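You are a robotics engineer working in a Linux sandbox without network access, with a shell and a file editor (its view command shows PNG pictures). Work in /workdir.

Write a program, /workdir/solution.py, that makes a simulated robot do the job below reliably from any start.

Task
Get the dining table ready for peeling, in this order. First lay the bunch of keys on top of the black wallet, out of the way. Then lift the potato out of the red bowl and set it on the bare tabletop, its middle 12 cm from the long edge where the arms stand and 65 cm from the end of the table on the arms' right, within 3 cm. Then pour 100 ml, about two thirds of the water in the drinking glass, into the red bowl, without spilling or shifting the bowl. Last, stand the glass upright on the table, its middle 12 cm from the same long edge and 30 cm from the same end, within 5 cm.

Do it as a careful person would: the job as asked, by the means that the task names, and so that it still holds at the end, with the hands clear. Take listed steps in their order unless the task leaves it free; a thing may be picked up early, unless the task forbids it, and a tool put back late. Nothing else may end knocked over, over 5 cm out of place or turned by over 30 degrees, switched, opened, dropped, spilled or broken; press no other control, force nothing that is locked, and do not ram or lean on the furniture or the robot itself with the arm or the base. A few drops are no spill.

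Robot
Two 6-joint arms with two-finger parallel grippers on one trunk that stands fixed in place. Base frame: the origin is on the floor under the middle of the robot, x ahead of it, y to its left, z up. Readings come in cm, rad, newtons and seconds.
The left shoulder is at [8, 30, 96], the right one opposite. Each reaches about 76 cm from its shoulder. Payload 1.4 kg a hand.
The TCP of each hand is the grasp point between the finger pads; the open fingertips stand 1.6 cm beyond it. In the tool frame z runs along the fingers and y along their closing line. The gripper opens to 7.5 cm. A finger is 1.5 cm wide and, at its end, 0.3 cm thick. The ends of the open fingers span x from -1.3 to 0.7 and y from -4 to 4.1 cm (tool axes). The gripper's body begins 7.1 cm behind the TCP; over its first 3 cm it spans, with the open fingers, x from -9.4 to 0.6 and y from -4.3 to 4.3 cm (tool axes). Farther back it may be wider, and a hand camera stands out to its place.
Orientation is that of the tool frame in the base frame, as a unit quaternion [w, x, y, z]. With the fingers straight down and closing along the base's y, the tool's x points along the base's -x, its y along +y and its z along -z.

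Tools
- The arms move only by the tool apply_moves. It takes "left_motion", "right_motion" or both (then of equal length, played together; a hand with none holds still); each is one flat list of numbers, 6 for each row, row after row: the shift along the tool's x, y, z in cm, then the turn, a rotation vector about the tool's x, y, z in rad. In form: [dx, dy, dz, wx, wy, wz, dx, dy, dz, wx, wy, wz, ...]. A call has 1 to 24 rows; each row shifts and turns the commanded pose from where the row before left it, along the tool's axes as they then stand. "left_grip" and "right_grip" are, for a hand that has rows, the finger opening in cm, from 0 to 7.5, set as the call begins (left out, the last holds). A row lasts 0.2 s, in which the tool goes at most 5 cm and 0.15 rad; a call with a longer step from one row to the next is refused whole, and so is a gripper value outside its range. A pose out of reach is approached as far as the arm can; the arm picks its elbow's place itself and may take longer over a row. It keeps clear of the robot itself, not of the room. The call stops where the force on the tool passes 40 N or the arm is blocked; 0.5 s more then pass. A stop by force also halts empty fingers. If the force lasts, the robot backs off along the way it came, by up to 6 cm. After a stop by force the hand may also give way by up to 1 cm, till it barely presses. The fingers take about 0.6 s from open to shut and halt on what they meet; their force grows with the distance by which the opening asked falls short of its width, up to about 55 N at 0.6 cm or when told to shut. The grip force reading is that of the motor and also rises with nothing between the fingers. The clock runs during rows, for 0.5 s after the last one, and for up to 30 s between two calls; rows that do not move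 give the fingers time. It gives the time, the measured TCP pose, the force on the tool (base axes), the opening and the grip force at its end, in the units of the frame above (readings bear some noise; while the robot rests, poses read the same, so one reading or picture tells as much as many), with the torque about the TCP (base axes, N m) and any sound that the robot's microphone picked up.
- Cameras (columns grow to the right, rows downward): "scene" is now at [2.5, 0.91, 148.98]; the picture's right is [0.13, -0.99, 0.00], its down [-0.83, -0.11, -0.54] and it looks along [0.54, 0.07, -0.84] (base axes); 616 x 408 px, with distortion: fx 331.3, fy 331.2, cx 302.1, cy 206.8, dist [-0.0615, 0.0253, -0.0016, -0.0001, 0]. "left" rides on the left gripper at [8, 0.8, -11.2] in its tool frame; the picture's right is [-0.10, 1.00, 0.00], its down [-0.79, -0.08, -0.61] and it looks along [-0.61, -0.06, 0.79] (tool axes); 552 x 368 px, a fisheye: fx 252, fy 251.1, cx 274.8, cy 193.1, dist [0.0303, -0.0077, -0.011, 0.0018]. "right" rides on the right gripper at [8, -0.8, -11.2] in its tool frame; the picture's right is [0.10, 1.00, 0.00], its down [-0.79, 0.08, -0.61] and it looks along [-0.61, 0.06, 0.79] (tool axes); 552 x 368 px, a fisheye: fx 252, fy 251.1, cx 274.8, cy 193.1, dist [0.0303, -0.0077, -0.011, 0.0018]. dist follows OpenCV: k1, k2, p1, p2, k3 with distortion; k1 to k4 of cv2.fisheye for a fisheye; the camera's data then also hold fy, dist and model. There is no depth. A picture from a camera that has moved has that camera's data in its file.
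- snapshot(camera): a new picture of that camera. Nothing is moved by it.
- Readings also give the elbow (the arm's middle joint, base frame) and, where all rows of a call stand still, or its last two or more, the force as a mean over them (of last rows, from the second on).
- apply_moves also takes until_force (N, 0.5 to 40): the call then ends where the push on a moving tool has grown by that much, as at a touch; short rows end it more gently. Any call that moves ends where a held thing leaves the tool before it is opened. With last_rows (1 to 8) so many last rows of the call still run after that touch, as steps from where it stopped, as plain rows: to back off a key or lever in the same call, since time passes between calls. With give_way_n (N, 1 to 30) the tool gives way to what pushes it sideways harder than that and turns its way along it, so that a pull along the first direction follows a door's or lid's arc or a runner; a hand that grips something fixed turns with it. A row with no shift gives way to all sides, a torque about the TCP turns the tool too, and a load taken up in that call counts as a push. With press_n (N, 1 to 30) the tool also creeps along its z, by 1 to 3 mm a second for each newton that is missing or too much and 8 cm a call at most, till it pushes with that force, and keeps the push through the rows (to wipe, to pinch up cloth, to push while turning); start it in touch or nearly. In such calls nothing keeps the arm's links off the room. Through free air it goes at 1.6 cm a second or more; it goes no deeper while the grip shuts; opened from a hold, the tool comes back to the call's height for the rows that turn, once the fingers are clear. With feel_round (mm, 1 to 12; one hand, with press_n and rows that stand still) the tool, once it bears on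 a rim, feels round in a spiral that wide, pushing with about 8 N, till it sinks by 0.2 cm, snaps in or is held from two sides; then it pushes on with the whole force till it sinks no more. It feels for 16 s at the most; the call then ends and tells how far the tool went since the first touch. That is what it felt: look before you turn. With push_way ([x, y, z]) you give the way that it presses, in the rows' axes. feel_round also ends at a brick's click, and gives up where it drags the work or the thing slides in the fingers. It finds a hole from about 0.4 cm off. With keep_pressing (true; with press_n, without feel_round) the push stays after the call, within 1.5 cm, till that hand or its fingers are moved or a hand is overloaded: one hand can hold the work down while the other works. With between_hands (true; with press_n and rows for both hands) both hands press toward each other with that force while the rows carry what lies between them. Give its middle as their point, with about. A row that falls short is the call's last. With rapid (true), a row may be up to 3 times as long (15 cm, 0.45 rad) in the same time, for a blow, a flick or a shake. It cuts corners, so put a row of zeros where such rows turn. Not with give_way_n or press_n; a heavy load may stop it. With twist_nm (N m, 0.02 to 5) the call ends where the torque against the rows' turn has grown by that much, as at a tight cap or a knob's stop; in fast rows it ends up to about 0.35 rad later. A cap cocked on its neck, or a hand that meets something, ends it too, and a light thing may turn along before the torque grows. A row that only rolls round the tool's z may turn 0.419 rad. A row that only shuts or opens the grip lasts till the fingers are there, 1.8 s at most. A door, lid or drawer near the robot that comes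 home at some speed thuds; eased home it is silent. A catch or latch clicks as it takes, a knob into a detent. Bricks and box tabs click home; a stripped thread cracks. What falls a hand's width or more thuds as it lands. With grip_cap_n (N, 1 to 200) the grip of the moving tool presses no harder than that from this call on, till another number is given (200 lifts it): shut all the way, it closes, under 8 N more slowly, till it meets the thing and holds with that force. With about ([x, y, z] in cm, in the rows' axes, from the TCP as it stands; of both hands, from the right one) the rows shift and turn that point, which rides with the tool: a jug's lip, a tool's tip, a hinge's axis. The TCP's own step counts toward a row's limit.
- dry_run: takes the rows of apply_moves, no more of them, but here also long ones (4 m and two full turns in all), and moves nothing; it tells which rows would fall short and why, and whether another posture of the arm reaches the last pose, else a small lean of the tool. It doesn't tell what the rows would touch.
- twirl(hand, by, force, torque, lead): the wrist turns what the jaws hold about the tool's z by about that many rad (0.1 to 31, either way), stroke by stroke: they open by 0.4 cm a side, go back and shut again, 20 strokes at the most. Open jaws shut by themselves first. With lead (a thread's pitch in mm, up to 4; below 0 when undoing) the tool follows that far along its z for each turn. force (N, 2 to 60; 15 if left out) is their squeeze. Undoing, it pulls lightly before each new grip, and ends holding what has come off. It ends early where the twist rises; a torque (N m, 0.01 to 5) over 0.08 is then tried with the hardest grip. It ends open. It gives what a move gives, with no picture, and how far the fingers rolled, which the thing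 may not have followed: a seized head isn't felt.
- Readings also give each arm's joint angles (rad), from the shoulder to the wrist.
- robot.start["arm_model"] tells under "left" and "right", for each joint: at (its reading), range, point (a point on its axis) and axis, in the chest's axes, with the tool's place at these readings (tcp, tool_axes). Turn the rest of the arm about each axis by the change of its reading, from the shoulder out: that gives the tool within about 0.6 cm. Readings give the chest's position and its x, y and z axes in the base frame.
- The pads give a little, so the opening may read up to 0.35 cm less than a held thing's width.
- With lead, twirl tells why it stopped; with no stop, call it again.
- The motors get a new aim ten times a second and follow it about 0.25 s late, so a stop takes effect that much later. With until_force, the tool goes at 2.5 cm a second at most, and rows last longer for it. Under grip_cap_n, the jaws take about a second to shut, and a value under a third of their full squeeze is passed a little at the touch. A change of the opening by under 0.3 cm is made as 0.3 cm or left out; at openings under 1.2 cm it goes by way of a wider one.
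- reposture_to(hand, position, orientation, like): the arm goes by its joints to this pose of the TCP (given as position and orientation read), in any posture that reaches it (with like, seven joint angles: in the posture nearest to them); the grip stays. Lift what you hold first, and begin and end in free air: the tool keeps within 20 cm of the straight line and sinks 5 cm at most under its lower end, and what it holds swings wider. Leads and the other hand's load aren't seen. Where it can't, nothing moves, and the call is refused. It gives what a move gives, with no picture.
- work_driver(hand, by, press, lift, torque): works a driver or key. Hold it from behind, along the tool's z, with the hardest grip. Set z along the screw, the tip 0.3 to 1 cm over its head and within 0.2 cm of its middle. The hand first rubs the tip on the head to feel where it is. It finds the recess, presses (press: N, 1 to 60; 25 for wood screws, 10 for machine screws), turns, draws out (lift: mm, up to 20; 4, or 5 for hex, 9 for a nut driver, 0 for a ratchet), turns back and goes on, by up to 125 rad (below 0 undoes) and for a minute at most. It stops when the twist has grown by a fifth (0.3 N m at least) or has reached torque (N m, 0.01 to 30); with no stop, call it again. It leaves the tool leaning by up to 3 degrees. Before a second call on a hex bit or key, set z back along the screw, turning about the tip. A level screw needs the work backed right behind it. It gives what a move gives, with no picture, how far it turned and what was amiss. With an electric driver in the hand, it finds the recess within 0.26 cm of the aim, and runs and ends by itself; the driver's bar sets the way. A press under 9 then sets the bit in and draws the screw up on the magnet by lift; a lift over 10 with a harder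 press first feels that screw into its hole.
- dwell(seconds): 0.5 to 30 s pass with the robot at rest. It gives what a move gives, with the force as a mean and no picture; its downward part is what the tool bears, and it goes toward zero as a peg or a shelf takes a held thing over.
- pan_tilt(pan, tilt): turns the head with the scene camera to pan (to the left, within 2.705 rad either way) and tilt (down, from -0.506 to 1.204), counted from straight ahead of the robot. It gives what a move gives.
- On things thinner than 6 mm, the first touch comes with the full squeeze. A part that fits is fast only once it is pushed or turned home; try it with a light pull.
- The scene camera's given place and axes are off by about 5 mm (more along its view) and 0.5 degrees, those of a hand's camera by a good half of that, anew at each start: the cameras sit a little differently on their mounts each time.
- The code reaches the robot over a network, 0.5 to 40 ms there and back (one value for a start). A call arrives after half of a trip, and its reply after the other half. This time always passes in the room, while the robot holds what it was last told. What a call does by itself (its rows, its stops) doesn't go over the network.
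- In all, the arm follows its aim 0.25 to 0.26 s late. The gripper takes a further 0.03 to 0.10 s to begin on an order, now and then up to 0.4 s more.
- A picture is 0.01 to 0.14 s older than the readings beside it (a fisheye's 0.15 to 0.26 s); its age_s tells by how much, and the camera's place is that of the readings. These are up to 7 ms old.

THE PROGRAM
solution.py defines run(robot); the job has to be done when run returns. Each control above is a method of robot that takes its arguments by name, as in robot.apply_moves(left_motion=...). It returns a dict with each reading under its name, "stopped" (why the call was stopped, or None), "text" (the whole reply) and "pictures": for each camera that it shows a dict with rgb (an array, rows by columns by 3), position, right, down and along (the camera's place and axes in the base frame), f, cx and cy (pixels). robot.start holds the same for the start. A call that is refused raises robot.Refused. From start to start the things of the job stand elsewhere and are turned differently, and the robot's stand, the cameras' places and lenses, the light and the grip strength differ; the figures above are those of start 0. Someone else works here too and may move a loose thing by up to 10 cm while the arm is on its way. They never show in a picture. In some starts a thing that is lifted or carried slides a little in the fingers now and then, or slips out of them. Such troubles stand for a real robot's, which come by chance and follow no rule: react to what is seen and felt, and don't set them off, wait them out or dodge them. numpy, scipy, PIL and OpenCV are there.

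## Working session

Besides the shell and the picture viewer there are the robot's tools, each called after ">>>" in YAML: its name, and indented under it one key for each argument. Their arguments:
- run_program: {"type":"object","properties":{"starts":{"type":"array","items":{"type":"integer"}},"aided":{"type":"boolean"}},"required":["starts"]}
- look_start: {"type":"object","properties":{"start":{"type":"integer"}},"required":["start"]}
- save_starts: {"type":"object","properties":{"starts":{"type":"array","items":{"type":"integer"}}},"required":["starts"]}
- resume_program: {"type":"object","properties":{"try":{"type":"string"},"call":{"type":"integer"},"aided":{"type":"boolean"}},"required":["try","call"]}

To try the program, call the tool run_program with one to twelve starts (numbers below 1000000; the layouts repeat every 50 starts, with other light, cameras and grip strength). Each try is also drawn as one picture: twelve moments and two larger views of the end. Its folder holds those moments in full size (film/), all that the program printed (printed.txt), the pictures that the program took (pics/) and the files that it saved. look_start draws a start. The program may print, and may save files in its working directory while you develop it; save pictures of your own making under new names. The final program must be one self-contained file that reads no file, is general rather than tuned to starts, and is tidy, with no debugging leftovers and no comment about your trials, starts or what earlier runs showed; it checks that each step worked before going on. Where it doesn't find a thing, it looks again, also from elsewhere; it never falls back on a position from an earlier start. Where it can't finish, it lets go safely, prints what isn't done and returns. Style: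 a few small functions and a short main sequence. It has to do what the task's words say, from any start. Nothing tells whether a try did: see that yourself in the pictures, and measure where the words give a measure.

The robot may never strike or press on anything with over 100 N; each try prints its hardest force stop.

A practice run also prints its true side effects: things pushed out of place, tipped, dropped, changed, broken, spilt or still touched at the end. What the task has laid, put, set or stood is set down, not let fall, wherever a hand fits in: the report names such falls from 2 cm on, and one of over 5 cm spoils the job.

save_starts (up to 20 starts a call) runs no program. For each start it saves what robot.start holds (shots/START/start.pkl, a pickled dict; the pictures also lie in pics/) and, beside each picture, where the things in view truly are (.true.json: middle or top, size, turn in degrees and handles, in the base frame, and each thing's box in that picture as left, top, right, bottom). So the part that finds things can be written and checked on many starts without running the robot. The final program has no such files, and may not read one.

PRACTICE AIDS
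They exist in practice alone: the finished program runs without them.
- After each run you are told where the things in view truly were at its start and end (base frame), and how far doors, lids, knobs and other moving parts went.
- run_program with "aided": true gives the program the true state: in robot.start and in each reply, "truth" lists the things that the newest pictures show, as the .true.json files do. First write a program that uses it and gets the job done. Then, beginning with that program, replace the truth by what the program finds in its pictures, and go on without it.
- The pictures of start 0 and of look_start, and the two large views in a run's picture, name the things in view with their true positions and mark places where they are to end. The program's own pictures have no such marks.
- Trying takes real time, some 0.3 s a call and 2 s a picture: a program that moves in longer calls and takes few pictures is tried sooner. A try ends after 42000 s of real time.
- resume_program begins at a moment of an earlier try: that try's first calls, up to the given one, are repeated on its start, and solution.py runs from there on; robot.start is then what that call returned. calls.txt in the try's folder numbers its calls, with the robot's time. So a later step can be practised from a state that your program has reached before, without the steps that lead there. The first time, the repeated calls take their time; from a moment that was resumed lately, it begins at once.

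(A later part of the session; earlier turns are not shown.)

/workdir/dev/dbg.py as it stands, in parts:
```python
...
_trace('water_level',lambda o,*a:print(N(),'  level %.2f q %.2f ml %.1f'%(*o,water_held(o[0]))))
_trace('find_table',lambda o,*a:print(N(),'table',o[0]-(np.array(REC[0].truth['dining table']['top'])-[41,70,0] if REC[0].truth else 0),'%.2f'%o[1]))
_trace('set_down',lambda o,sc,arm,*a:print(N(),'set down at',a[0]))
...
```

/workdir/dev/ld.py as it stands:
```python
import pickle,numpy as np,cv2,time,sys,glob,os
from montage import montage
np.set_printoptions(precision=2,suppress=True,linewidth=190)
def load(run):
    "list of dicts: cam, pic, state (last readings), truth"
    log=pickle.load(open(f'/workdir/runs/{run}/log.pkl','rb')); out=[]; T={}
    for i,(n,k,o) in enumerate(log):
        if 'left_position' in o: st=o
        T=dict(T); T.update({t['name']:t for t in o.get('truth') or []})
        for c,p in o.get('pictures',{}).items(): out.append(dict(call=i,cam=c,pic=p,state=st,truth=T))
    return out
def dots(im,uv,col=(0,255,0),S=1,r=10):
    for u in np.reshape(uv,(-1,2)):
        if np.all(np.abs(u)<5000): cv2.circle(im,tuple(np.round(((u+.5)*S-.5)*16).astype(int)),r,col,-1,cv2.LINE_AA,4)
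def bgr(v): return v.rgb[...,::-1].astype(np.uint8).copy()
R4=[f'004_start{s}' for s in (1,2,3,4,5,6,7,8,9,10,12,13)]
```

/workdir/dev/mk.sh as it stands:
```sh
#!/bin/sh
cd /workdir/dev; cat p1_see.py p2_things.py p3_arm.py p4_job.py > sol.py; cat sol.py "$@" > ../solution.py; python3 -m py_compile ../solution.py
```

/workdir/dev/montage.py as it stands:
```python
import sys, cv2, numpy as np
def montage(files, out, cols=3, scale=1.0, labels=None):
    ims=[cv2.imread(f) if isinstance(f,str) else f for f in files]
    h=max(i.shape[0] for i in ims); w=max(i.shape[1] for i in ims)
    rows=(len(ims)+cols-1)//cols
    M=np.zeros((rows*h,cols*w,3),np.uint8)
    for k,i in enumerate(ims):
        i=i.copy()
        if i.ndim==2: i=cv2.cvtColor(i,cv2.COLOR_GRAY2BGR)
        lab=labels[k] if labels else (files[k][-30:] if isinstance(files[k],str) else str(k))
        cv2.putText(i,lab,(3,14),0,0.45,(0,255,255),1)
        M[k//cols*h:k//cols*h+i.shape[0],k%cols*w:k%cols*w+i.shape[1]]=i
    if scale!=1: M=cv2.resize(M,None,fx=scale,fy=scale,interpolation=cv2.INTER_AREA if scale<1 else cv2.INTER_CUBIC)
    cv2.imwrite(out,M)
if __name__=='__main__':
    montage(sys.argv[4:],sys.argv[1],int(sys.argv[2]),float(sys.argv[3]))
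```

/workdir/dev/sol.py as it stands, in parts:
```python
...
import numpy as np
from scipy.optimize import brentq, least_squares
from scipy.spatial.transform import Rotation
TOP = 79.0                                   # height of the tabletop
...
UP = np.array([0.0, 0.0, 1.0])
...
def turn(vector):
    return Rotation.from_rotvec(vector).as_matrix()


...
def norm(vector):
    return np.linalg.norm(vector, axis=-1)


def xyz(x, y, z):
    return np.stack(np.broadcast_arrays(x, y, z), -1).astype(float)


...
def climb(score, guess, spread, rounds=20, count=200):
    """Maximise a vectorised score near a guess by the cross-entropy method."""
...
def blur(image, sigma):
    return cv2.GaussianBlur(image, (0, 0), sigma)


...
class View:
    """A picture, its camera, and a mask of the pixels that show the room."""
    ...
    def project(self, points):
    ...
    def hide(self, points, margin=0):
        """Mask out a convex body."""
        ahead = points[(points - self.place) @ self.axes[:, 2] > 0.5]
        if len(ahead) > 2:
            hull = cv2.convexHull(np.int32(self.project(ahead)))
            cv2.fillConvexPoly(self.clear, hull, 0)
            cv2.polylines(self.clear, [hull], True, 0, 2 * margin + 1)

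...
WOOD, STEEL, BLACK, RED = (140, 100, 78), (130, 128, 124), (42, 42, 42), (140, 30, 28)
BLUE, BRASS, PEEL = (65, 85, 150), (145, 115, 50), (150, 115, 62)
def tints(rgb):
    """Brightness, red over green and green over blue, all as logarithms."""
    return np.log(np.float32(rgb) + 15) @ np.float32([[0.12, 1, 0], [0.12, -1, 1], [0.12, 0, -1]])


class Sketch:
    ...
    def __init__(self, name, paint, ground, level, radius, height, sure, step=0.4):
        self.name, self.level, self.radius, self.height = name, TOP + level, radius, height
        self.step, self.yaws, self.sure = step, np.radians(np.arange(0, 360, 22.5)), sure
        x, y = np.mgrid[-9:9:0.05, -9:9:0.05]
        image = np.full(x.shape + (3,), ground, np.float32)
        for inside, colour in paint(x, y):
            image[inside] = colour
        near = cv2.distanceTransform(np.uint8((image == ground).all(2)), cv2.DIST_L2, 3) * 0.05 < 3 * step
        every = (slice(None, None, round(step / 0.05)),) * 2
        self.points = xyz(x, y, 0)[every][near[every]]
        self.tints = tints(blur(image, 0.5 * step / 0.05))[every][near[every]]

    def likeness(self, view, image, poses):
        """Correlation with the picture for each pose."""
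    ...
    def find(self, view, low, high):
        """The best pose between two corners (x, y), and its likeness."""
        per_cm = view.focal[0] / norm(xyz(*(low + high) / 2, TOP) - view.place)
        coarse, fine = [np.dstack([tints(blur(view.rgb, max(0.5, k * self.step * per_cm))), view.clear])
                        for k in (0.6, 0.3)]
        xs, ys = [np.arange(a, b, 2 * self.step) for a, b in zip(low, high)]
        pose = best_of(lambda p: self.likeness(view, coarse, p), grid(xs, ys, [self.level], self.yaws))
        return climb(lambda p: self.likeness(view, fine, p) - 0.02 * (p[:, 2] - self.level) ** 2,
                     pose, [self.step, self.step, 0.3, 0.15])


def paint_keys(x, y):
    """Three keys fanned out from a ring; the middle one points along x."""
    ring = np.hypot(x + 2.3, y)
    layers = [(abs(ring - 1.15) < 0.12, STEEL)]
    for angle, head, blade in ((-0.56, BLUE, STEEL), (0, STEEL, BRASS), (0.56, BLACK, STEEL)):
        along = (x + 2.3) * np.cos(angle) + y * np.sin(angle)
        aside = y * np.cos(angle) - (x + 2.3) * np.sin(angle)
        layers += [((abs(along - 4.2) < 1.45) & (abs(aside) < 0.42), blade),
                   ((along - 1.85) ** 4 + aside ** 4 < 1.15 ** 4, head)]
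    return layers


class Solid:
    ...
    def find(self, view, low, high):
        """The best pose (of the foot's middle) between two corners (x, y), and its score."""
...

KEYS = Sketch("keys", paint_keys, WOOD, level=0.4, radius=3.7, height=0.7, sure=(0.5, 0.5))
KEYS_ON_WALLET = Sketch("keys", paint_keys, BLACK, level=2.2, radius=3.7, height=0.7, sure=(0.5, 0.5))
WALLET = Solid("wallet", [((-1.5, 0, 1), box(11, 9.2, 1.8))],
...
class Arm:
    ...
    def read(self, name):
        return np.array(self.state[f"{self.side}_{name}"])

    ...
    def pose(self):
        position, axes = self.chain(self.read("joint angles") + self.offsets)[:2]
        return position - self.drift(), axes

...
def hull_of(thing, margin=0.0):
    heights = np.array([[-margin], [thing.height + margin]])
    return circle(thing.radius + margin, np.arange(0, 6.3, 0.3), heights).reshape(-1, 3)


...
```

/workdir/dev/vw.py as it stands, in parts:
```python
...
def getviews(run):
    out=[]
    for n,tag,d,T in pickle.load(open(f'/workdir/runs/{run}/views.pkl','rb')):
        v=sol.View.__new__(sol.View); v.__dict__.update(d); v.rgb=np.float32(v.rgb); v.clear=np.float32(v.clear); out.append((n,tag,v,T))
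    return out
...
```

```bash
cd /workdir/dev; cat pv.py; cat lg.py; cat vw.py; ls /workdir/runs | tail -20; python3 pv.py 030
```

```text
from vw import *
import glob
ims=[];lab=[]
for a in sys.argv[1:]:
  for d in sorted(glob.glob(f'/workdir/runs/{a}*')):
    run=d.split('/')[-1]; V=getviews(run)
    G=[(n,v) for n,tag,v,T in V if tag=='glass' and v.fisheye]
    if G:
        n,v=G[-1]; ims.append(cv2.resize(pic(v,False)[170:368,40:400],None,fx=1.5,fy=1.5,interpolation=cv2.INTER_CUBIC)); lab.append(f'{run} {n}')
montage(ims,'/tmp/m.png',3,1.0,lab)
from ld import *
run,side,a,b=sys.argv[1],sys.argv[2],int(sys.argv[3]),int(sys.argv[4])
log=pickle.load(open(f'/workdir/runs/{run}/log.pkl','rb'))
for i,(n,k,o) in list(enumerate(log))[a:b]:
    T=[ (t['name'],t['centre'],t['yaw'],t['tilt']) for t in o.get('truth') or [] if len(sys.argv)>5 and sys.argv[5] in t['name']]
    if side+'_position' in o: print(i,n,len(k.get(side+'_motion',[]))//6,{x:y for x,y in k.items() if 'motion' not in x},'t',o['time'],o[side+'_position'],'F',o[side+'_contact_force'],'w',o[side+'_width'],o[side+'_gripper_force'],o['stopped'] or '',*T)
    else: print(i,n,k,*T)
from ld import *; import sol
def getviews(run):
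    out=[]
    for n,tag,d,T in pickle.load(open(f'/workdir/runs/{run}/views.pkl','rb')):
        v=sol.View.__new__(sol.View); v.__dict__.update(d); v.rgb=np.float32(v.rgb); v.clear=np.float32(v.clear); out.append((n,tag,v,T))
    return out
def pic(v,mask=True):
    im=bgr(v)
    if mask: im[cv2.morphologyEx(np.uint8(v.clear),cv2.MORPH_GRADIENT,np.ones((2,2)))>0]=(0,255,255)
    return im[::-1,::-1] if v.fisheye else im
if __name__=='__main__':
    ims=[];lab=[]
    for a in sys.argv[1:]:
        run,*sel=a.split(':')
        for n,tag,v,T in getviews(run):
            if (str(n) in sel or tag in sel or not sel) and (v.fisheye or str(n) in sel): ims.append(pic(v)); lab.append(f'{run} {n} {tag}')
    montage(ims,'/tmp/m.png',3 if len(ims)>4 else 2,1.0,lab)
022_start11
022_start12
022_start13
022_start14
022_start7
022_start8
022_start9
023_start12
024_start12
025_start12
026_start12
027_start12
028_start13
029_start13
030_start12
030_start15
030_start16
030_start17
030_start18
030_start19
```

View /tmp/m.png

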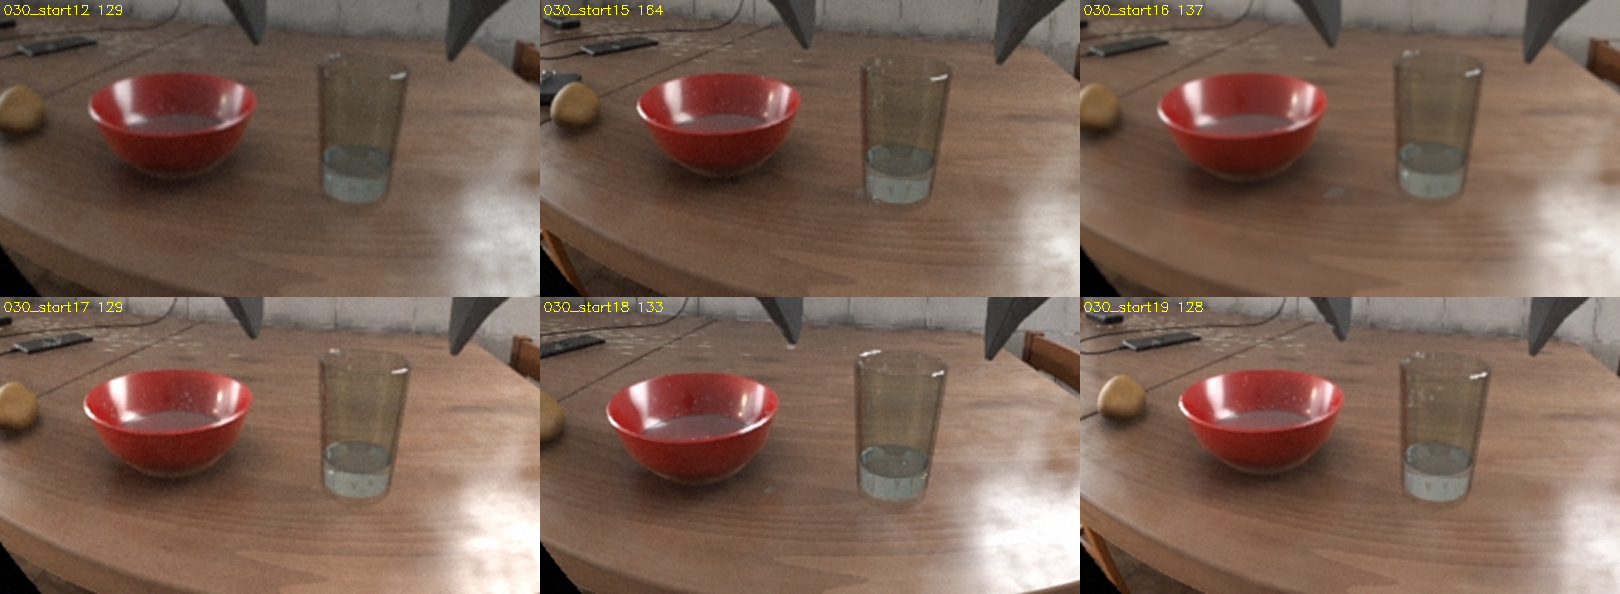

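```bash
cd /workdir/runs; for d in 018_* 022_* 030_*; do echo "== $d"; grep -E "keys|Trouble" $d/printed.txt | cut -c1-170; done
```

```text
== 018_start0
29   hand keys q 0.73 [ 0.27 -0.17  0.25  4.44] at [55.47 14.23]
37 lifted keys left t 59.4 at [55.21 13.63 84.61] ypr [-17.32  40.36  -0.36] w 4.41 27.2
== 018_start2
29   hand keys q 0.79 [ 0.27  0.26  0.26 -2.53] at [67.97 24.06]
38 lifted keys left t 64.2 at [67.67 22.48 84.81] ypr [41.41 40.64 -1.67] w 4.3 21.6
== 018_start3
29   hand keys q 0.79 [ 0.07 -0.05  0.47 -4.27] at [67.57 13.35]
37 lifted keys left t 62.4 at [66.14 13.96 84.74] ypr [-34.68  41.58   0.67] w 4.28 26.6
== 018_start4
29   hand keys q 0.76 [ 0.2  -0.28  0.28  3.99] at [49.2   6.42]
37 lifted keys left t 59.8 at [49.95  6.52 84.56] ypr [-17.19  40.38  -0.7 ] w 4.28 20.9
== 018_start5
29   hand keys q 0.84 [-0.28 -0.12  0.68  3.04] at [65.72  9.68]
Trying again: the hand does not hold the keys
50   hand keys q 0.54 [ 0.12 -0.09  0.45  3.35] at [66.82  9.91]
61 lifted keys left t 115.8 at [67.13 11.27 84.26] ypr [-58.36  41.     0.81] w 3.77 26.6
== 018_start6
29   hand keys q 0.74 [ 0.53 -0.82  0.29 -0.06] at [66.83 -0.02]
Trying again: the hand does not hold the keys
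50   hand keys q 0.75 [ 0.25 -0.56  0.41 -4.11] at [66.05 -0.46]
Trying again: the hand does not hold the keys
70   hand keys q 0.74 [ 0.14 -0.59  0.37 -4.22] at [66.34 -0.69]
78 lifted keys left t 167.8 at [65.16 -0.09 84.84] ypr [-30.63  40.49   0.31] w 4.29 20.1
== 022_start10
29   hand keys q 0.76 [ 0.41 -0.32  0.35 -4.71] at [49.31  9.98]
35 took keys left tcp-truth [-1.34 -0.37  1.23] then [ 0.49 -0.14 -0.  ] w 4.29 pitch 41 delta 26
== 022_start11
29   hand keys q 0.82 [ 0.23 -0.16  0.36 -2.6 ] at [63.43 11.94]
35 took keys left tcp-truth [-1.25 -0.56  1.29] then [ 0.04 -0.09 -0.08] w 4.29 pitch 41 delta 24
== 022_start12
29   hand keys q 0.76 [-0.17  0.19  0.52  4.37] at [58.63 17.09]
35 took keys left tcp-truth [0.15 0.98 1.23] then [ 0.41 -0.04  0.1 ] w 4.35 pitch 42 delta 242
== 022_start13
29   hand keys q 0.82 [-0.31  0.17  0.56  2.39] at [63.59 13.57]
35 took keys left tcp-truth [-0.57  1.42  1.33] then [ 0.13 -0.03  0.07] w 4.4 pitch 42 delta 287
== 022_start14
29   hand keys q 0.76 [ 0.55 -0.02  0.15  2.16] at [58.15  0.18]
35 took keys left tcp-truth [ 0.41 -1.07  1.34] then [ 0.2   0.15 -0.04] w 4.39 pitch 41 delta 110
== 022_start7
29   hand keys q 0.54 [ 0.77 -0.21  0.28 -3.34] at [52.57  5.39]
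35 took keys left tcp-truth [-0.57  0.61  1.22] then [ 1.08 -0.6   0.87] w 0.0 pitch 41 delta 23
Trying again: the hand does not hold the keys
49   hand keys q 0.59 [ 0.63 -0.22  0.34 -4.47] at [54.13  5.38]
55 took keys left tcp-truth [-0.74  0.61  1.2 ] then [ 1.12 -0.47  0.83] w 0.0 pitch 41 delta 26
Trying again: the hand does not hold the keys
69   hand keys q 0.51 [ 0.74 -0.1   0.26 -3.96] at [55.44  5.5 ]
75 took keys left tcp-truth [-0.76  0.88  1.13] then [ 0.53 -0.24  0.03] w 4.32 pitch 42 delta 23
== 022_start8
29   hand keys q 0.73 [0.68 0.1  0.25 5.69] at [56.58 -3.6 ]
35 took keys left tcp-truth [1.1  0.35 1.44] then [ 0.62 -0.29  0.03] w 2.46 pitch 42 delta 193
== 022_start9
29   hand keys q 0.81 [ 0.12 -0.23  0.43  4.48] at [62.72 18.17]
35 took keys left tcp-truth [ 0.64 -0.37  1.34] then [ 0.47 -0.14  0.04] w 2.42 pitch 41 delta 185
Trying again: the hand does not hold the keys
== 030_start12
29   hand keys q 0.76 [-0.07  0.27  0.49  4.17] at [58.73 17.17]
35 took keys left tcp-truth [0.46 1.01 1.33] then [ 0.05 -0.11 -0.05] w 4.38 pitch 41 delta 245
== 030_start15
29   hand keys q 0.60 [ 0.59 -0.48 -0.23  4.56] at [54.69  4.92]
35 took keys left tcp-truth [ 1.29 -0.49  1.43] then [ 0.46 -0.24  0.02] w 0.0 pitch 41 delta 195
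Trouble: the hand does not hold the keys
49   hand keys q 0.51 [ 0.13 -0.56  0.03  4.15] at [52.33  6.44]
55 took keys left tcp-truth [ 0.78 -0.51  1.31] then [ 0.1  -0.18  0.05] w 4.27 pitch 41 delta 195
Trouble: the fingers do not get round the potato
== 030_start16
29   hand keys q 0.48 [ 0.06 -0.82 -0.1  -6.97] at [56.16  1.38]
32   hand keys q 0.48 [ 0.09 -0.95 -0.22 -3.59] at [56.19  1.25]
35   hand keys q 0.42 [ 0.14 -0.72  0.3  -6.36] at [56.24  1.48]
40   hand keys q 0.61 [-0.24 -0.38  0.15 -6.41] at [55.86  1.82]
46 took keys left tcp-truth [-1.1   0.91  1.46] then [ 0.14 -0.21 -0.11] w 4.31 pitch 42 delta 24
== 030_start17
29   hand keys q 0.74 [0.11 0.03 0.51 2.7 ] at [65.81  2.83]
35 took keys left tcp-truth [-0.45  1.4   1.32] then [ 0.42 -0.12  0.07] w 4.36 pitch 42 delta 291
== 030_start18
29   hand keys q 0.83 [0.21 0.04 0.51 5.81] at [63.61 15.24]
35 took keys left tcp-truth [0.67 0.39 1.34] then [ 0.19  0.14 -0.02] w 4.28 pitch 41 delta 196
== 030_start19
29   hand keys q 0.82 [-0.1   0.14  0.65  3.04] at [53.1  16.84]
35 took keys left tcp-truth [0.07 1.06 1.24] then [ 0.32 -0.17  0.01] w 4.37 pitch 41 delta 246
```

```bash
cd /workdir/dev; cat ld.py; cat > k2.py <<'EOF'
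from vw import *
import glob
from sol import *
np.set_printoptions(precision=2,suppress=True,linewidth=170)
data=[]
for d in sorted(glob.glob('/workdir/runs/0[1-9]*')):
    run=d.split('/')[-1]
    try: V=getviews(run)
    except Exception: continue
    for n,tag,v,T in V:
        if tag=='keys' and v.fisheye and 'bunch of keys' in T and T['bunch of keys']['centre'][2]<80: data.append((run,n,v,T['bunch of keys']))
pickle.dump([(r,n,v.__dict__,t) for r,n,v,t in data],open('/tmp/keys.pkl','wb'))
print(len(data)); print([(r,n) for r,n,v,t in data]); print(data[0][3])
EOF
python3 k2.py
```

```text
import pickle,numpy as np,cv2,time,sys,glob,os
from montage import montage
np.set_printoptions(precision=2,suppress=True,linewidth=190)
def load(run):
    "list of dicts: cam, pic, state (last readings), truth"
    log=pickle.load(open(f'/workdir/runs/{run}/log.pkl','rb')); out=[]; T={}
    for i,(n,k,o) in enumerate(log):
        if 'left_position' in o: st=o
        T=dict(T); T.update({t['name']:t for t in o.get('truth') or []})
        for c,p in o.get('pictures',{}).items(): out.append(dict(call=i,cam=c,pic=p,state=st,truth=T))
    return out
def dots(im,uv,col=(0,255,0),S=1,r=10):
    for u in np.reshape(uv,(-1,2)):
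        if np.all(np.abs(u)<5000): cv2.circle(im,tuple(np.round(((u+.5)*S-.5)*16).astype(int)),r,col,-1,cv2.LINE_AA,4)
def bgr(v): return v.rgb[...,::-1].astype(np.uint8).copy()
R4=[f'004_start{s}' for s in (1,2,3,4,5,6,7,8,9,10,12,13)]
37
[('012_start1', 29), ('012_start4', 29), ('013_start1', 29), ('013_start4', 29), ('014_start1', 29), ('014_start4', 29), ('015_start1', 29), ('015_start4', 29), ('018_start0', 29), ('018_start2', 29), ('018_start3', 29), ('018_start4', 29), ('018_start5', 29), ('018_start5', 50), ('018_start6', 29), ('018_start6', 50), ('018_start6', 70), ('022_start10', 29), ('022_start11', 29), ('022_start12', 29), ('022_start13', 29), ('022_start14', 29), ('022_start7', 29), ('022_start7', 49), ('022_start7', 69), ('022_start8', 29), ('022_start9', 29), ('030_start12', 29), ('030_start15', 29), ('030_start15', 49), ('030_start16', 29), ('030_start16', 32), ('030_start16', 35), ('030_start16', 40), ('030_start17', 29), ('030_start18', 29), ('030_start19', 29)]
{'name': 'bunch of keys', 'centre': [65.5, 7.4, 79.3], 'size': [7.0, 6.4, 0.7], 'yaw': 179.0, 'tilt': 0, 'foot_top_z': [79.0, 79.7]}
```

```bash
cd /workdir/dev; cat > k3.py <<'EOF'
from vw import *
from sol import *
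np.set_printoptions(precision=2,suppress=True,linewidth=170)
D=[]
for r,n,d,t in pickle.load(open('/tmp/keys.pkl','rb')):
    v=View.__new__(View); v.__dict__.update(d); D.append((r,n,v,t))
def rect(v,c,yaw,z=79.4,S=0.04,L=5.2):
    a=np.arange(-L,L,S); X,Y=np.meshgrid(a,-a)
    P=xyz(X,Y,0)@turn(-yaw*UP)+[c[0],c[1],z]
    return cv2.remap(np.uint8(v.rgb),np.float32(v.project(P)),None,cv2.INTER_CUBIC)
if __name__=='__main__':
    ims=[];lab=[]
    for r,n,v,t in D[8:]:
        ims.append(rect(v,t['centre'],np.radians(t['yaw']))[...,::-1].copy()); lab.append(f'{r} {n} {t["yaw"]:.0f}')
    a=np.arange(-5.2,5.2,.04); X,Y=np.meshgrid(a,-a); im=np.full(X.shape+(3,),WOOD,np.uint8)
    for m,c in paint_keys(X,Y): im[m]=c
    ims.append(im[...,::-1].copy()); lab.append('model')
    montage(ims,'/tmp/m.png',6,1.0,lab)
EOF
python3 k3.py
```

```text
(no output)
```

View /tmp/m.png

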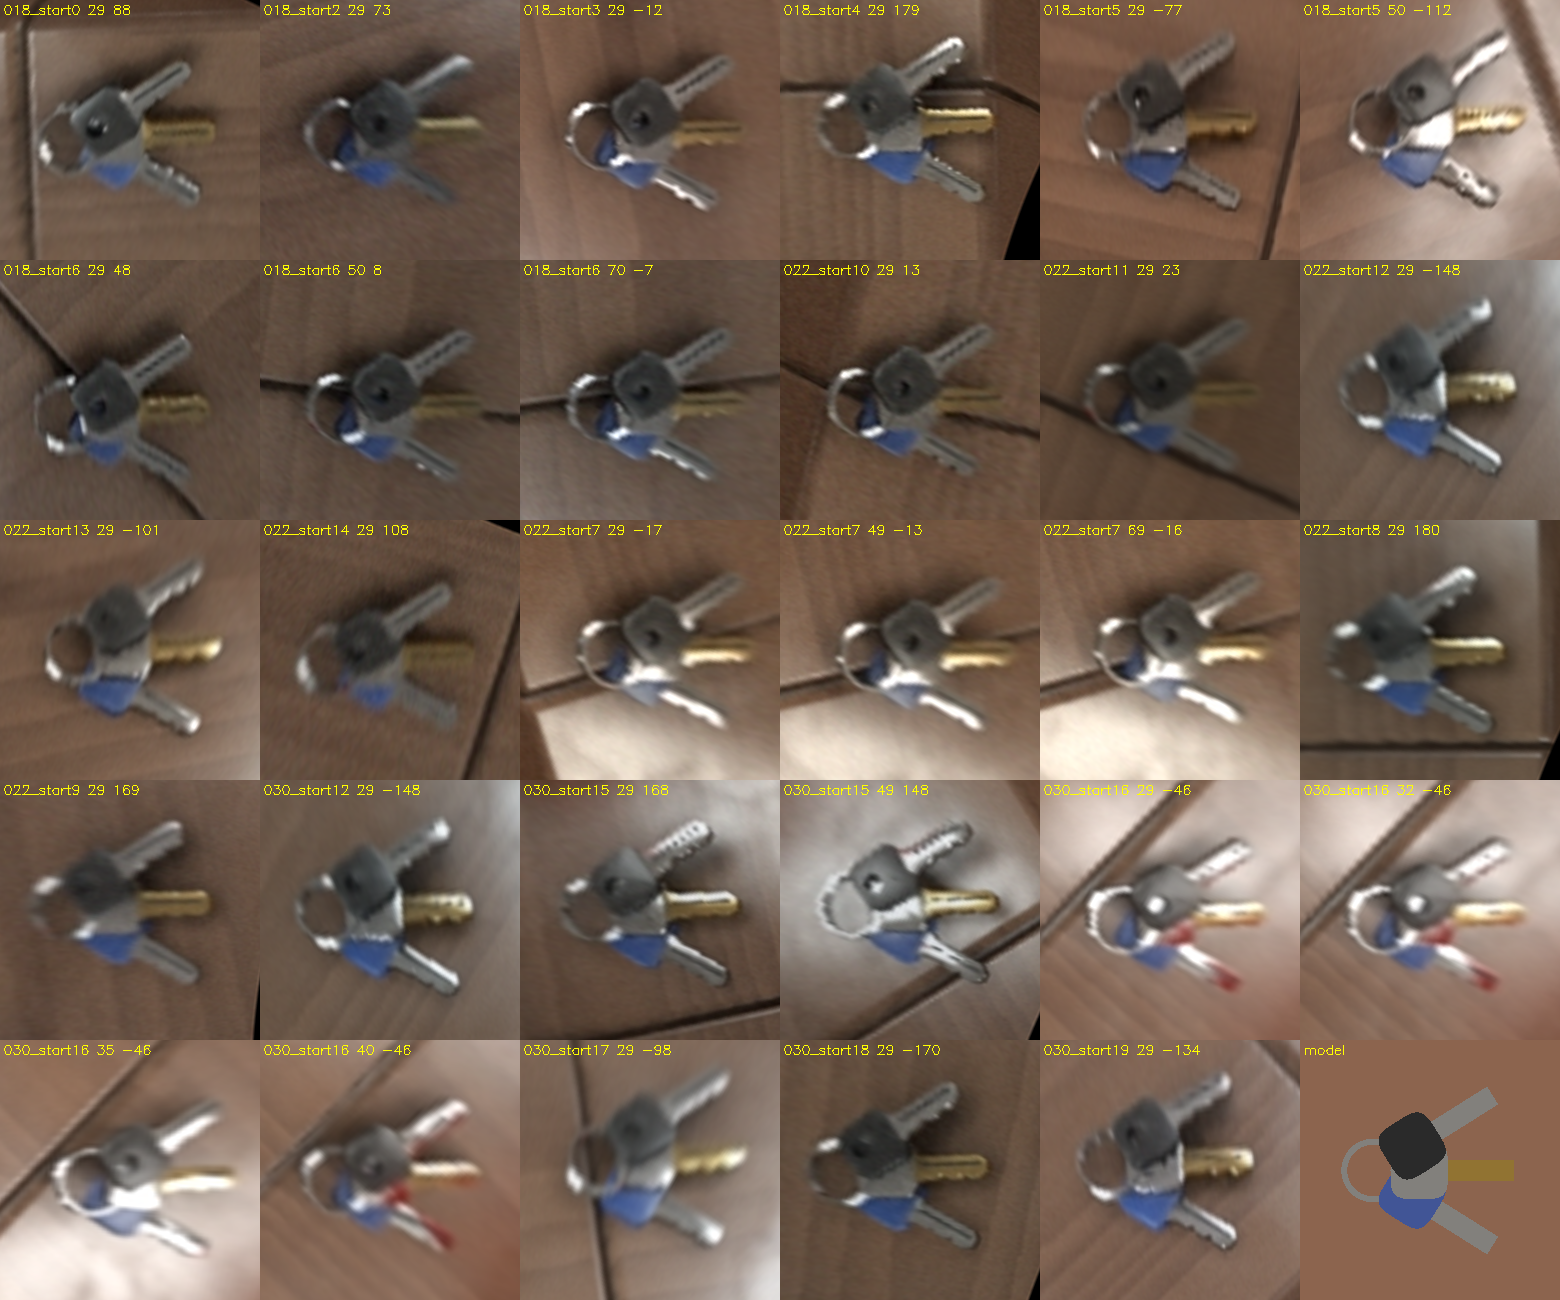

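```bash
cd /workdir/dev; nproc; cat > k4.py <<'EOF'
from k3 import *
from scipy import ndimage
from multiprocessing import Pool
cv2.setNumThreads(1)
def paint(x,y,Z):
    ring = np.hypot(x + 2.3, y)
    layers = [(abs(ring - 1.15) < 0.12, STEEL,Z[3])]
    for angle, head, blade,z in ((-0.56, BLUE, STEEL,Z[0]), (0, STEEL, BRASS,Z[1]), (0.56, BLACK, STEEL,Z[2])):
        along = (x + 2.3) * np.cos(angle) + y * np.sin(angle)
        aside = y * np.cos(angle) - (x + 2.3) * np.sin(angle)
        layers += [((abs(along - 4.2) < 1.45) & (abs(aside) < 0.42), blade,z),
                   ((along - 1.85) ** 4 + aside ** 4 < 1.15 ** 4, head,z)]
    return layers
class S2(Sketch):
    def __init__(self,Z,level,prior,wb,step=.4):
        self.level=TOP+level; self.step=step; self.prior=prior; self.w=np.float32([wb,1,1]); self.yaws=np.radians(np.arange(0, 360, 22.5))
        x, y = np.mgrid[-9:9:0.05, -9:9:0.05]
        image = np.full(x.shape + (3,), WOOD, np.float32); z=np.zeros(x.shape)
        for inside, colour,h in paint(x, y,Z):
            image[inside] = colour; z[inside]=h
        dist,idx=ndimage.distance_transform_edt((image == WOOD).all(2),return_indices=True); z=z[idx[0],idx[1]]
        near=dist*.05<3*step
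        every = (slice(None, None, round(step / 0.05)),) * 2
        self.points = xyz(x, y, z)[every][near[every]]
        self.tints = tints(blur(image, 0.5 * step / 0.05))[every][near[every]]*self.w
    def fit(self,view,pose):
        per_cm = view.focal[0] / norm(pose[:3] - view.place)
        fine=np.dstack([tints(blur(view.rgb, max(0.5, .3 * self.step * per_cm)))*self.w, view.clear])
        return climb(lambda p: self.likeness(view, fine, p) - self.prior * (p[:, 2] - self.level) ** 2,pose, [self.step, self.step, 0.3, 0.15])
def ev(a):
    s=S2(*a); E=[]
    for r,n,v,t in D[4:]:
        p,q=s.fit(v,np.r_[t['centre'][:2],s.level,np.radians(t['yaw'])])
        d=p[:2]-t['centre'][:2]; b=np.arctan2(*(np.array(t['centre'])-v.place)[1::-1])
        E.append([d@[np.cos(b),np.sin(b)],d@[-np.sin(b),np.cos(b)],p[2]-79,(np.degrees(p[3])-t['yaw']+180)%360-180,q])
    E=np.array(E); return f'{a} mean {E.mean(0)} sd {E.std(0)} max {abs(E-E.mean(0)).max(0)[:2]} qmin {E[:,4].min():.2f}'
if __name__=='__main__':
    A=[((0,0,0,0),.4,.02,1),((0,0,0,0),.4,.3,1),((0,0,0,0),.45,3,1)]
    for Z in [(-.2,0,.25,0),(-.25,0,.35,0),(-.3,0,.3,-.1)]:
        A+=[(Z,.35,.02,1),(Z,.35,.3,1),(Z,.35,.3,.6),(Z,.35,3,1)]
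    for o in Pool(4).map(ev,A): print(o)
EOF
OMP_NUM_THREADS=1 timeout 570 python3 k4.py
```

```text
2
((0, 0, 0, 0), 0.4, 0.02, 1) mean [ 0.33 -0.09  0.32  0.76  0.7 ] sd [0.33 0.24 0.21 4.41 0.12] max [0.68 0.5 ] qmin 0.42
((0, 0, 0, 0), 0.4, 0.3, 1) mean [ 0.23 -0.09  0.39  0.66  0.7 ] sd [0.2  0.24 0.02 4.6  0.12] max [0.41 0.49] qmin 0.42
((0, 0, 0, 0), 0.45, 3, 1) mean [ 0.15 -0.09  0.45  0.6   0.7 ] sd [0.2  0.23 0.   4.55 0.12] max [0.4 0.5] qmin 0.42
((-0.2, 0, 0.25, 0), 0.35, 0.02, 1) mean [ 0.45 -0.1   0.26  1.27  0.72] sd [0.25 0.24 0.22 1.61 0.13] max [0.62 0.53] qmin 0.44
((-0.2, 0, 0.25, 0), 0.35, 0.3, 1) mean [ 0.34 -0.1   0.34  1.22  0.72] sd [0.17 0.24 0.02 1.6  0.13] max [0.4  0.57] qmin 0.44
((-0.2, 0, 0.25, 0), 0.35, 0.3, 0.6) mean [ 0.34 -0.1   0.34  0.95  0.76] sd [0.18 0.24 0.02 1.7  0.12] max [0.4  0.57] qmin 0.49
((-0.2, 0, 0.25, 0), 0.35, 3, 1) mean [ 0.33 -0.1   0.35  1.21  0.72] sd [0.19 0.24 0.   1.61 0.13] max [0.45 0.57] qmin 0.44
((-0.25, 0, 0.35, 0), 0.35, 0.02, 1) mean [ 0.48 -0.09  0.24  1.45  0.71] sd [0.3  0.25 0.25 1.25 0.13] max [0.69 0.56] qmin 0.44
((-0.25, 0, 0.35, 0), 0.35, 0.3, 1) mean [ 0.34 -0.1   0.34  1.32  0.71] sd [0.17 0.25 0.03 1.36 0.13] max [0.38 0.58] qmin 0.44
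((-0.25, 0, 0.35, 0), 0.35, 0.3, 0.6) mean [ 0.34 -0.11  0.34  1.13  0.75] sd [0.18 0.24 0.02 1.51 0.12] max [0.37 0.59] qmin 0.50
((-0.25, 0, 0.35, 0), 0.35, 3, 1) mean [ 0.33 -0.1   0.35  1.3   0.71] sd [0.19 0.25 0.   1.37 0.13] max [0.44 0.59] qmin 0.44
((-0.3, 0, 0.3, -0.1), 0.35, 0.02, 1) mean [ 0.54 -0.09  0.24  1.5   0.71] sd [0.3  0.25 0.25 1.19 0.13] max [0.7  0.56] qmin 0.44
((-0.3, 0, 0.3, -0.1), 0.35, 0.3, 1) mean [ 0.4  -0.1   0.34  1.33  0.71] sd [0.18 0.25 0.02 1.35 0.13] max [0.39 0.59] qmin 0.44
((-0.3, 0, 0.3, -0.1), 0.35, 0.3, 0.6) mean [ 0.4  -0.11  0.34  1.09  0.75] sd [0.18 0.24 0.02 1.51 0.12] max [0.38 0.6 ] qmin 0.49
((-0.3, 0, 0.3, -0.1), 0.35, 3, 1) mean [ 0.39 -0.1   0.35  1.35  0.71] sd [0.19 0.25 0.   1.38 0.13] max [0.45 0.6 ] qmin 0.44
```

```bash
cd /workdir/dev; python3 - <<'EOF'
import re
s=open('p2_things.py').read()
s=s.replace('''np.float32([[0.12, 1, 0], [0.12, -1, 1], [0.12, 0, -1]])''','''np.float32([[0.075, 1, 0], [0.075, -1, 1], [0.075, 0, -1]])''')
s=s.replace('''        image = np.full(x.shape + (3,), ground, np.float32)
        for inside, colour in paint(x, y):
            image[inside] = colour
        near = cv2.distanceTransform(np.uint8((image == ground).all(2)), cv2.DIST_L2, 3) * 0.05 < 3 * step
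        every = (slice(None, None, round(step / 0.05)),) * 2
        self.points = xyz(x, y, 0)[every][near[every]]
        self.tints = tints(blur(image, 0.5 * step / 0.05))[every][near[every]]
''','''        image, z = np.full(x.shape + (3,), ground, np.float32), np.zeros(x.shape)
        for inside, colour, raised in paint(x, y):
            image[inside], z[inside] = colour, raised
        away, nearest = distance_transform_edt((image == ground).all(2), 0.05, return_indices=True)
        every = (slice(None, None, round(step / 0.05)),) * 2
        self.points = xyz(x, y, z[tuple(nearest)])[every][away[every] < 3 * step]
        self.tints = tints(blur(image, 0.5 * step / 0.05))[every][away[every] < 3 * step]
''')
s=s.replace("self.likeness(view, fine, p) - 0.02 * (p[:, 2] - self.level) ** 2","self.likeness(view, fine, p) - 0.3 * (p[:, 2] - self.level) ** 2")
s=s.replace('''    """Three keys fanned out from a ring; the middle one points along x."""
    ring = np.hypot(x + 2.3, y)
    layers = [(abs(ring - 1.15) < 0.12, STEEL)]
    for angle, head, blade in ((-0.56, BLUE, STEEL), (0, STEEL, BRASS), (0.56, BLACK, STEEL)):''','''    """Three keys fanned out from a ring, one over the other; the middle one points along x."""
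    ring = np.hypot(x + 2.3, y)
    layers = [(abs(ring - 1.15) < 0.12, STEEL, 0)]
    for angle, raised, head, blade in ((-0.56, -0.22, BLUE, STEEL), (0, 0, STEEL, BRASS), (0.56, 0.3, BLACK, STEEL)):''')
s=s.replace('''(abs(aside) < 0.42), blade),
                   ((along - 1.85) ** 4 + aside ** 4 < 1.15 ** 4, head)]''','''(abs(aside) < 0.42), blade, raised),
                   ((along - 1.85) ** 4 + aside ** 4 < 1.15 ** 4, head, raised)]''')
s=s.replace("level=0.4, radius=3.7, height=0.7, sure=(0.5, 0.5)","level=0.52, radius=3.7, height=0.7, sure=(0.5, 0.45)")
s=s.replace("level=2.2,","level=2.3,")
open('p2_things.py','w').write(s)
s=open('p1_see.py').read()
s=s.replace("from scipy.optimize","from scipy.ndimage import distance_transform_edt\nfrom scipy.optimize")
open('p1_see.py','w').write(s)
EOF
./mk.sh dbg.py; cat > k5.py <<'EOF'
from vw import *
from sol import *
import glob
from multiprocessing import Pool
cv2.setNumThreads(1)
np.set_printoptions(precision=2,suppress=True,linewidth=170)
def ev(run):
    out=[];V=getviews(run); H=[x for x in V if not x[2].fisheye]
    for n,tag,v,T in [H[0],H[-1]]:
        t=T['bunch of keys']; c=np.array(T['dining table']['top'][:2])-[41,70]; w=np.array([x for k,x in T.items() if 'wallet' in k][0]['centre'][:2])
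        p,q=KEYS.find(v,c+1,np.array([82,c[1]+139])); p2,q2=KEYS_ON_WALLET.find(v,w-5,w+5)
        u=copy.deepcopy(v); u.hide(np.r_[t['centre'][:2],79]+hull_of(KEYS,.5),2); q3=KEYS.find(u,c+1,np.array([82,c[1]+139]))[1]
        out.append(f"{run} {n} z {t['centre'][2]} table {q:.2f} {p[:2]-t['centre'][:2]} wallet {q2:.2f} {p2[:2]-t['centre'][:2]} false {q3:.2f}")
    return '\n'.join(out)
runs=[d.split('/')[-1] for a in ('022','030') for d in sorted(glob.glob(f'/workdir/runs/{a}*'))]
for o in Pool(2).imap(ev,runs): print(o,flush=True)
EOF
OMP_NUM_THREADS=1 timeout 570 python3 k5.py
```

```text
022_start10 19 z 79.3 table 0.82 [-0.36  0.07] wallet 0.28 [19.55 20.46] false 0.38
022_start10 135 z 81.1 table 0.51 [0.97 0.65] wallet 0.64 [-0.53 -0.07] false 0.47
022_start11 19 z 79.3 table 0.82 [ 0.39 -0.27] wallet 0.28 [-6.88 27.81] false 0.38
022_start11 128 z 81.1 table 0.54 [1.67 0.31] wallet 0.62 [ 0.25 -0.35] false 0.50
022_start12 19 z 79.3 table 0.83 [-0.22  0.69] wallet 0.28 [16.6 11.8] false 0.38
022_start12 223 z 81.1 table 0.52 [1.54 1.88] wallet 0.64 [-0.24  0.63] false 0.55
022_start13 19 z 79.3 table 0.83 [-0.94 -0.09] wallet 0.28 [ 1.58 11.52] false 0.38
022_start13 132 z 81.1 table 0.53 [0.15 0.98] wallet 0.71 [-0.94 -0.02] false 0.54
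022_start14 19 z 79.3 table 0.78 [-0.22  0.34] wallet 0.28 [-0.52 24.97] false 0.37
022_start14 131 z 81.1 table 0.52 [2.03 0.44] wallet 0.59 [-0.1   0.24] false 0.45
022_start7 19 z 79.3 table 0.84 [0.22 0.18] wallet 0.28 [ 2.33 24.8 ] false 0.38
022_start7 172 z 81.1 table 0.53 [1.17 0.43] wallet 0.62 [ 0.02 -0.01] false 0.55
022_start8 19 z 79.3 table 0.83 [0.13 0.51] wallet 0.27 [ 3.89 31.8 ] false 0.38
022_start8 130 z 81.1 table 0.54 [2.7  4.83] wallet 0.70 [0.2 0.6] false 0.49
022_start9 19 z 79.3 table 0.84 [-0.2  -0.15] wallet 0.29 [-11.46  15.58] false 0.38
022_start9 126 z 81.1 table 0.50 [3.09 3.68] wallet 0.62 [-0.1   0.03] false 0.51
030_start12 19 z 79.3 table 0.83 [-0.3   0.52] wallet 0.28 [16.43 11.84] false 0.38
030_start12 134 z 81.1 table 0.51 [1.51 1.83] wallet 0.68 [-0.23  0.54] false 0.56
030_start15 19 z 79.3 table 0.84 [0.05 0.5 ] wallet 0.28 [ 2.53 17.08] false 0.39
030_start15 169 z 81.1 table 0.55 [1.88 4.33] wallet 0.68 [0.07 0.43] false 0.46
030_start16 19 z 79.3 table 0.85 [0.34 0.54] wallet 0.27 [-4.69 34.15] false 0.37
030_start16 142 z 81.1 table 0.51 [1.64 1.21] wallet 0.63 [0.33 0.47] false 0.49
030_start17 19 z 79.3 table 0.83 [-0.51  0.59] wallet 0.27 [-8.89 25.88] false 0.37
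030_start17 134 z 81.1 table 0.54 [0.7  1.52] wallet 0.76 [-0.44  0.62] false 0.56
030_start18 19 z 79.3 table 0.82 [-0.19  0.25] wallet 0.29 [ 1.75 21.39] false 0.37
030_start18 138 z 81.1 table 0.54 [2.04 1.59] wallet 0.71 [-0.04  0.3 ] false 0.44
030_start19 19 z 79.3 table 0.85 [0.47 0.59] wallet 0.26 [ 4.76 25.23] false 0.37
030_start19 133 z 81.1 table 0.48 [1.7  1.93] wallet 0.58 [0.5  0.63] false 0.49
```

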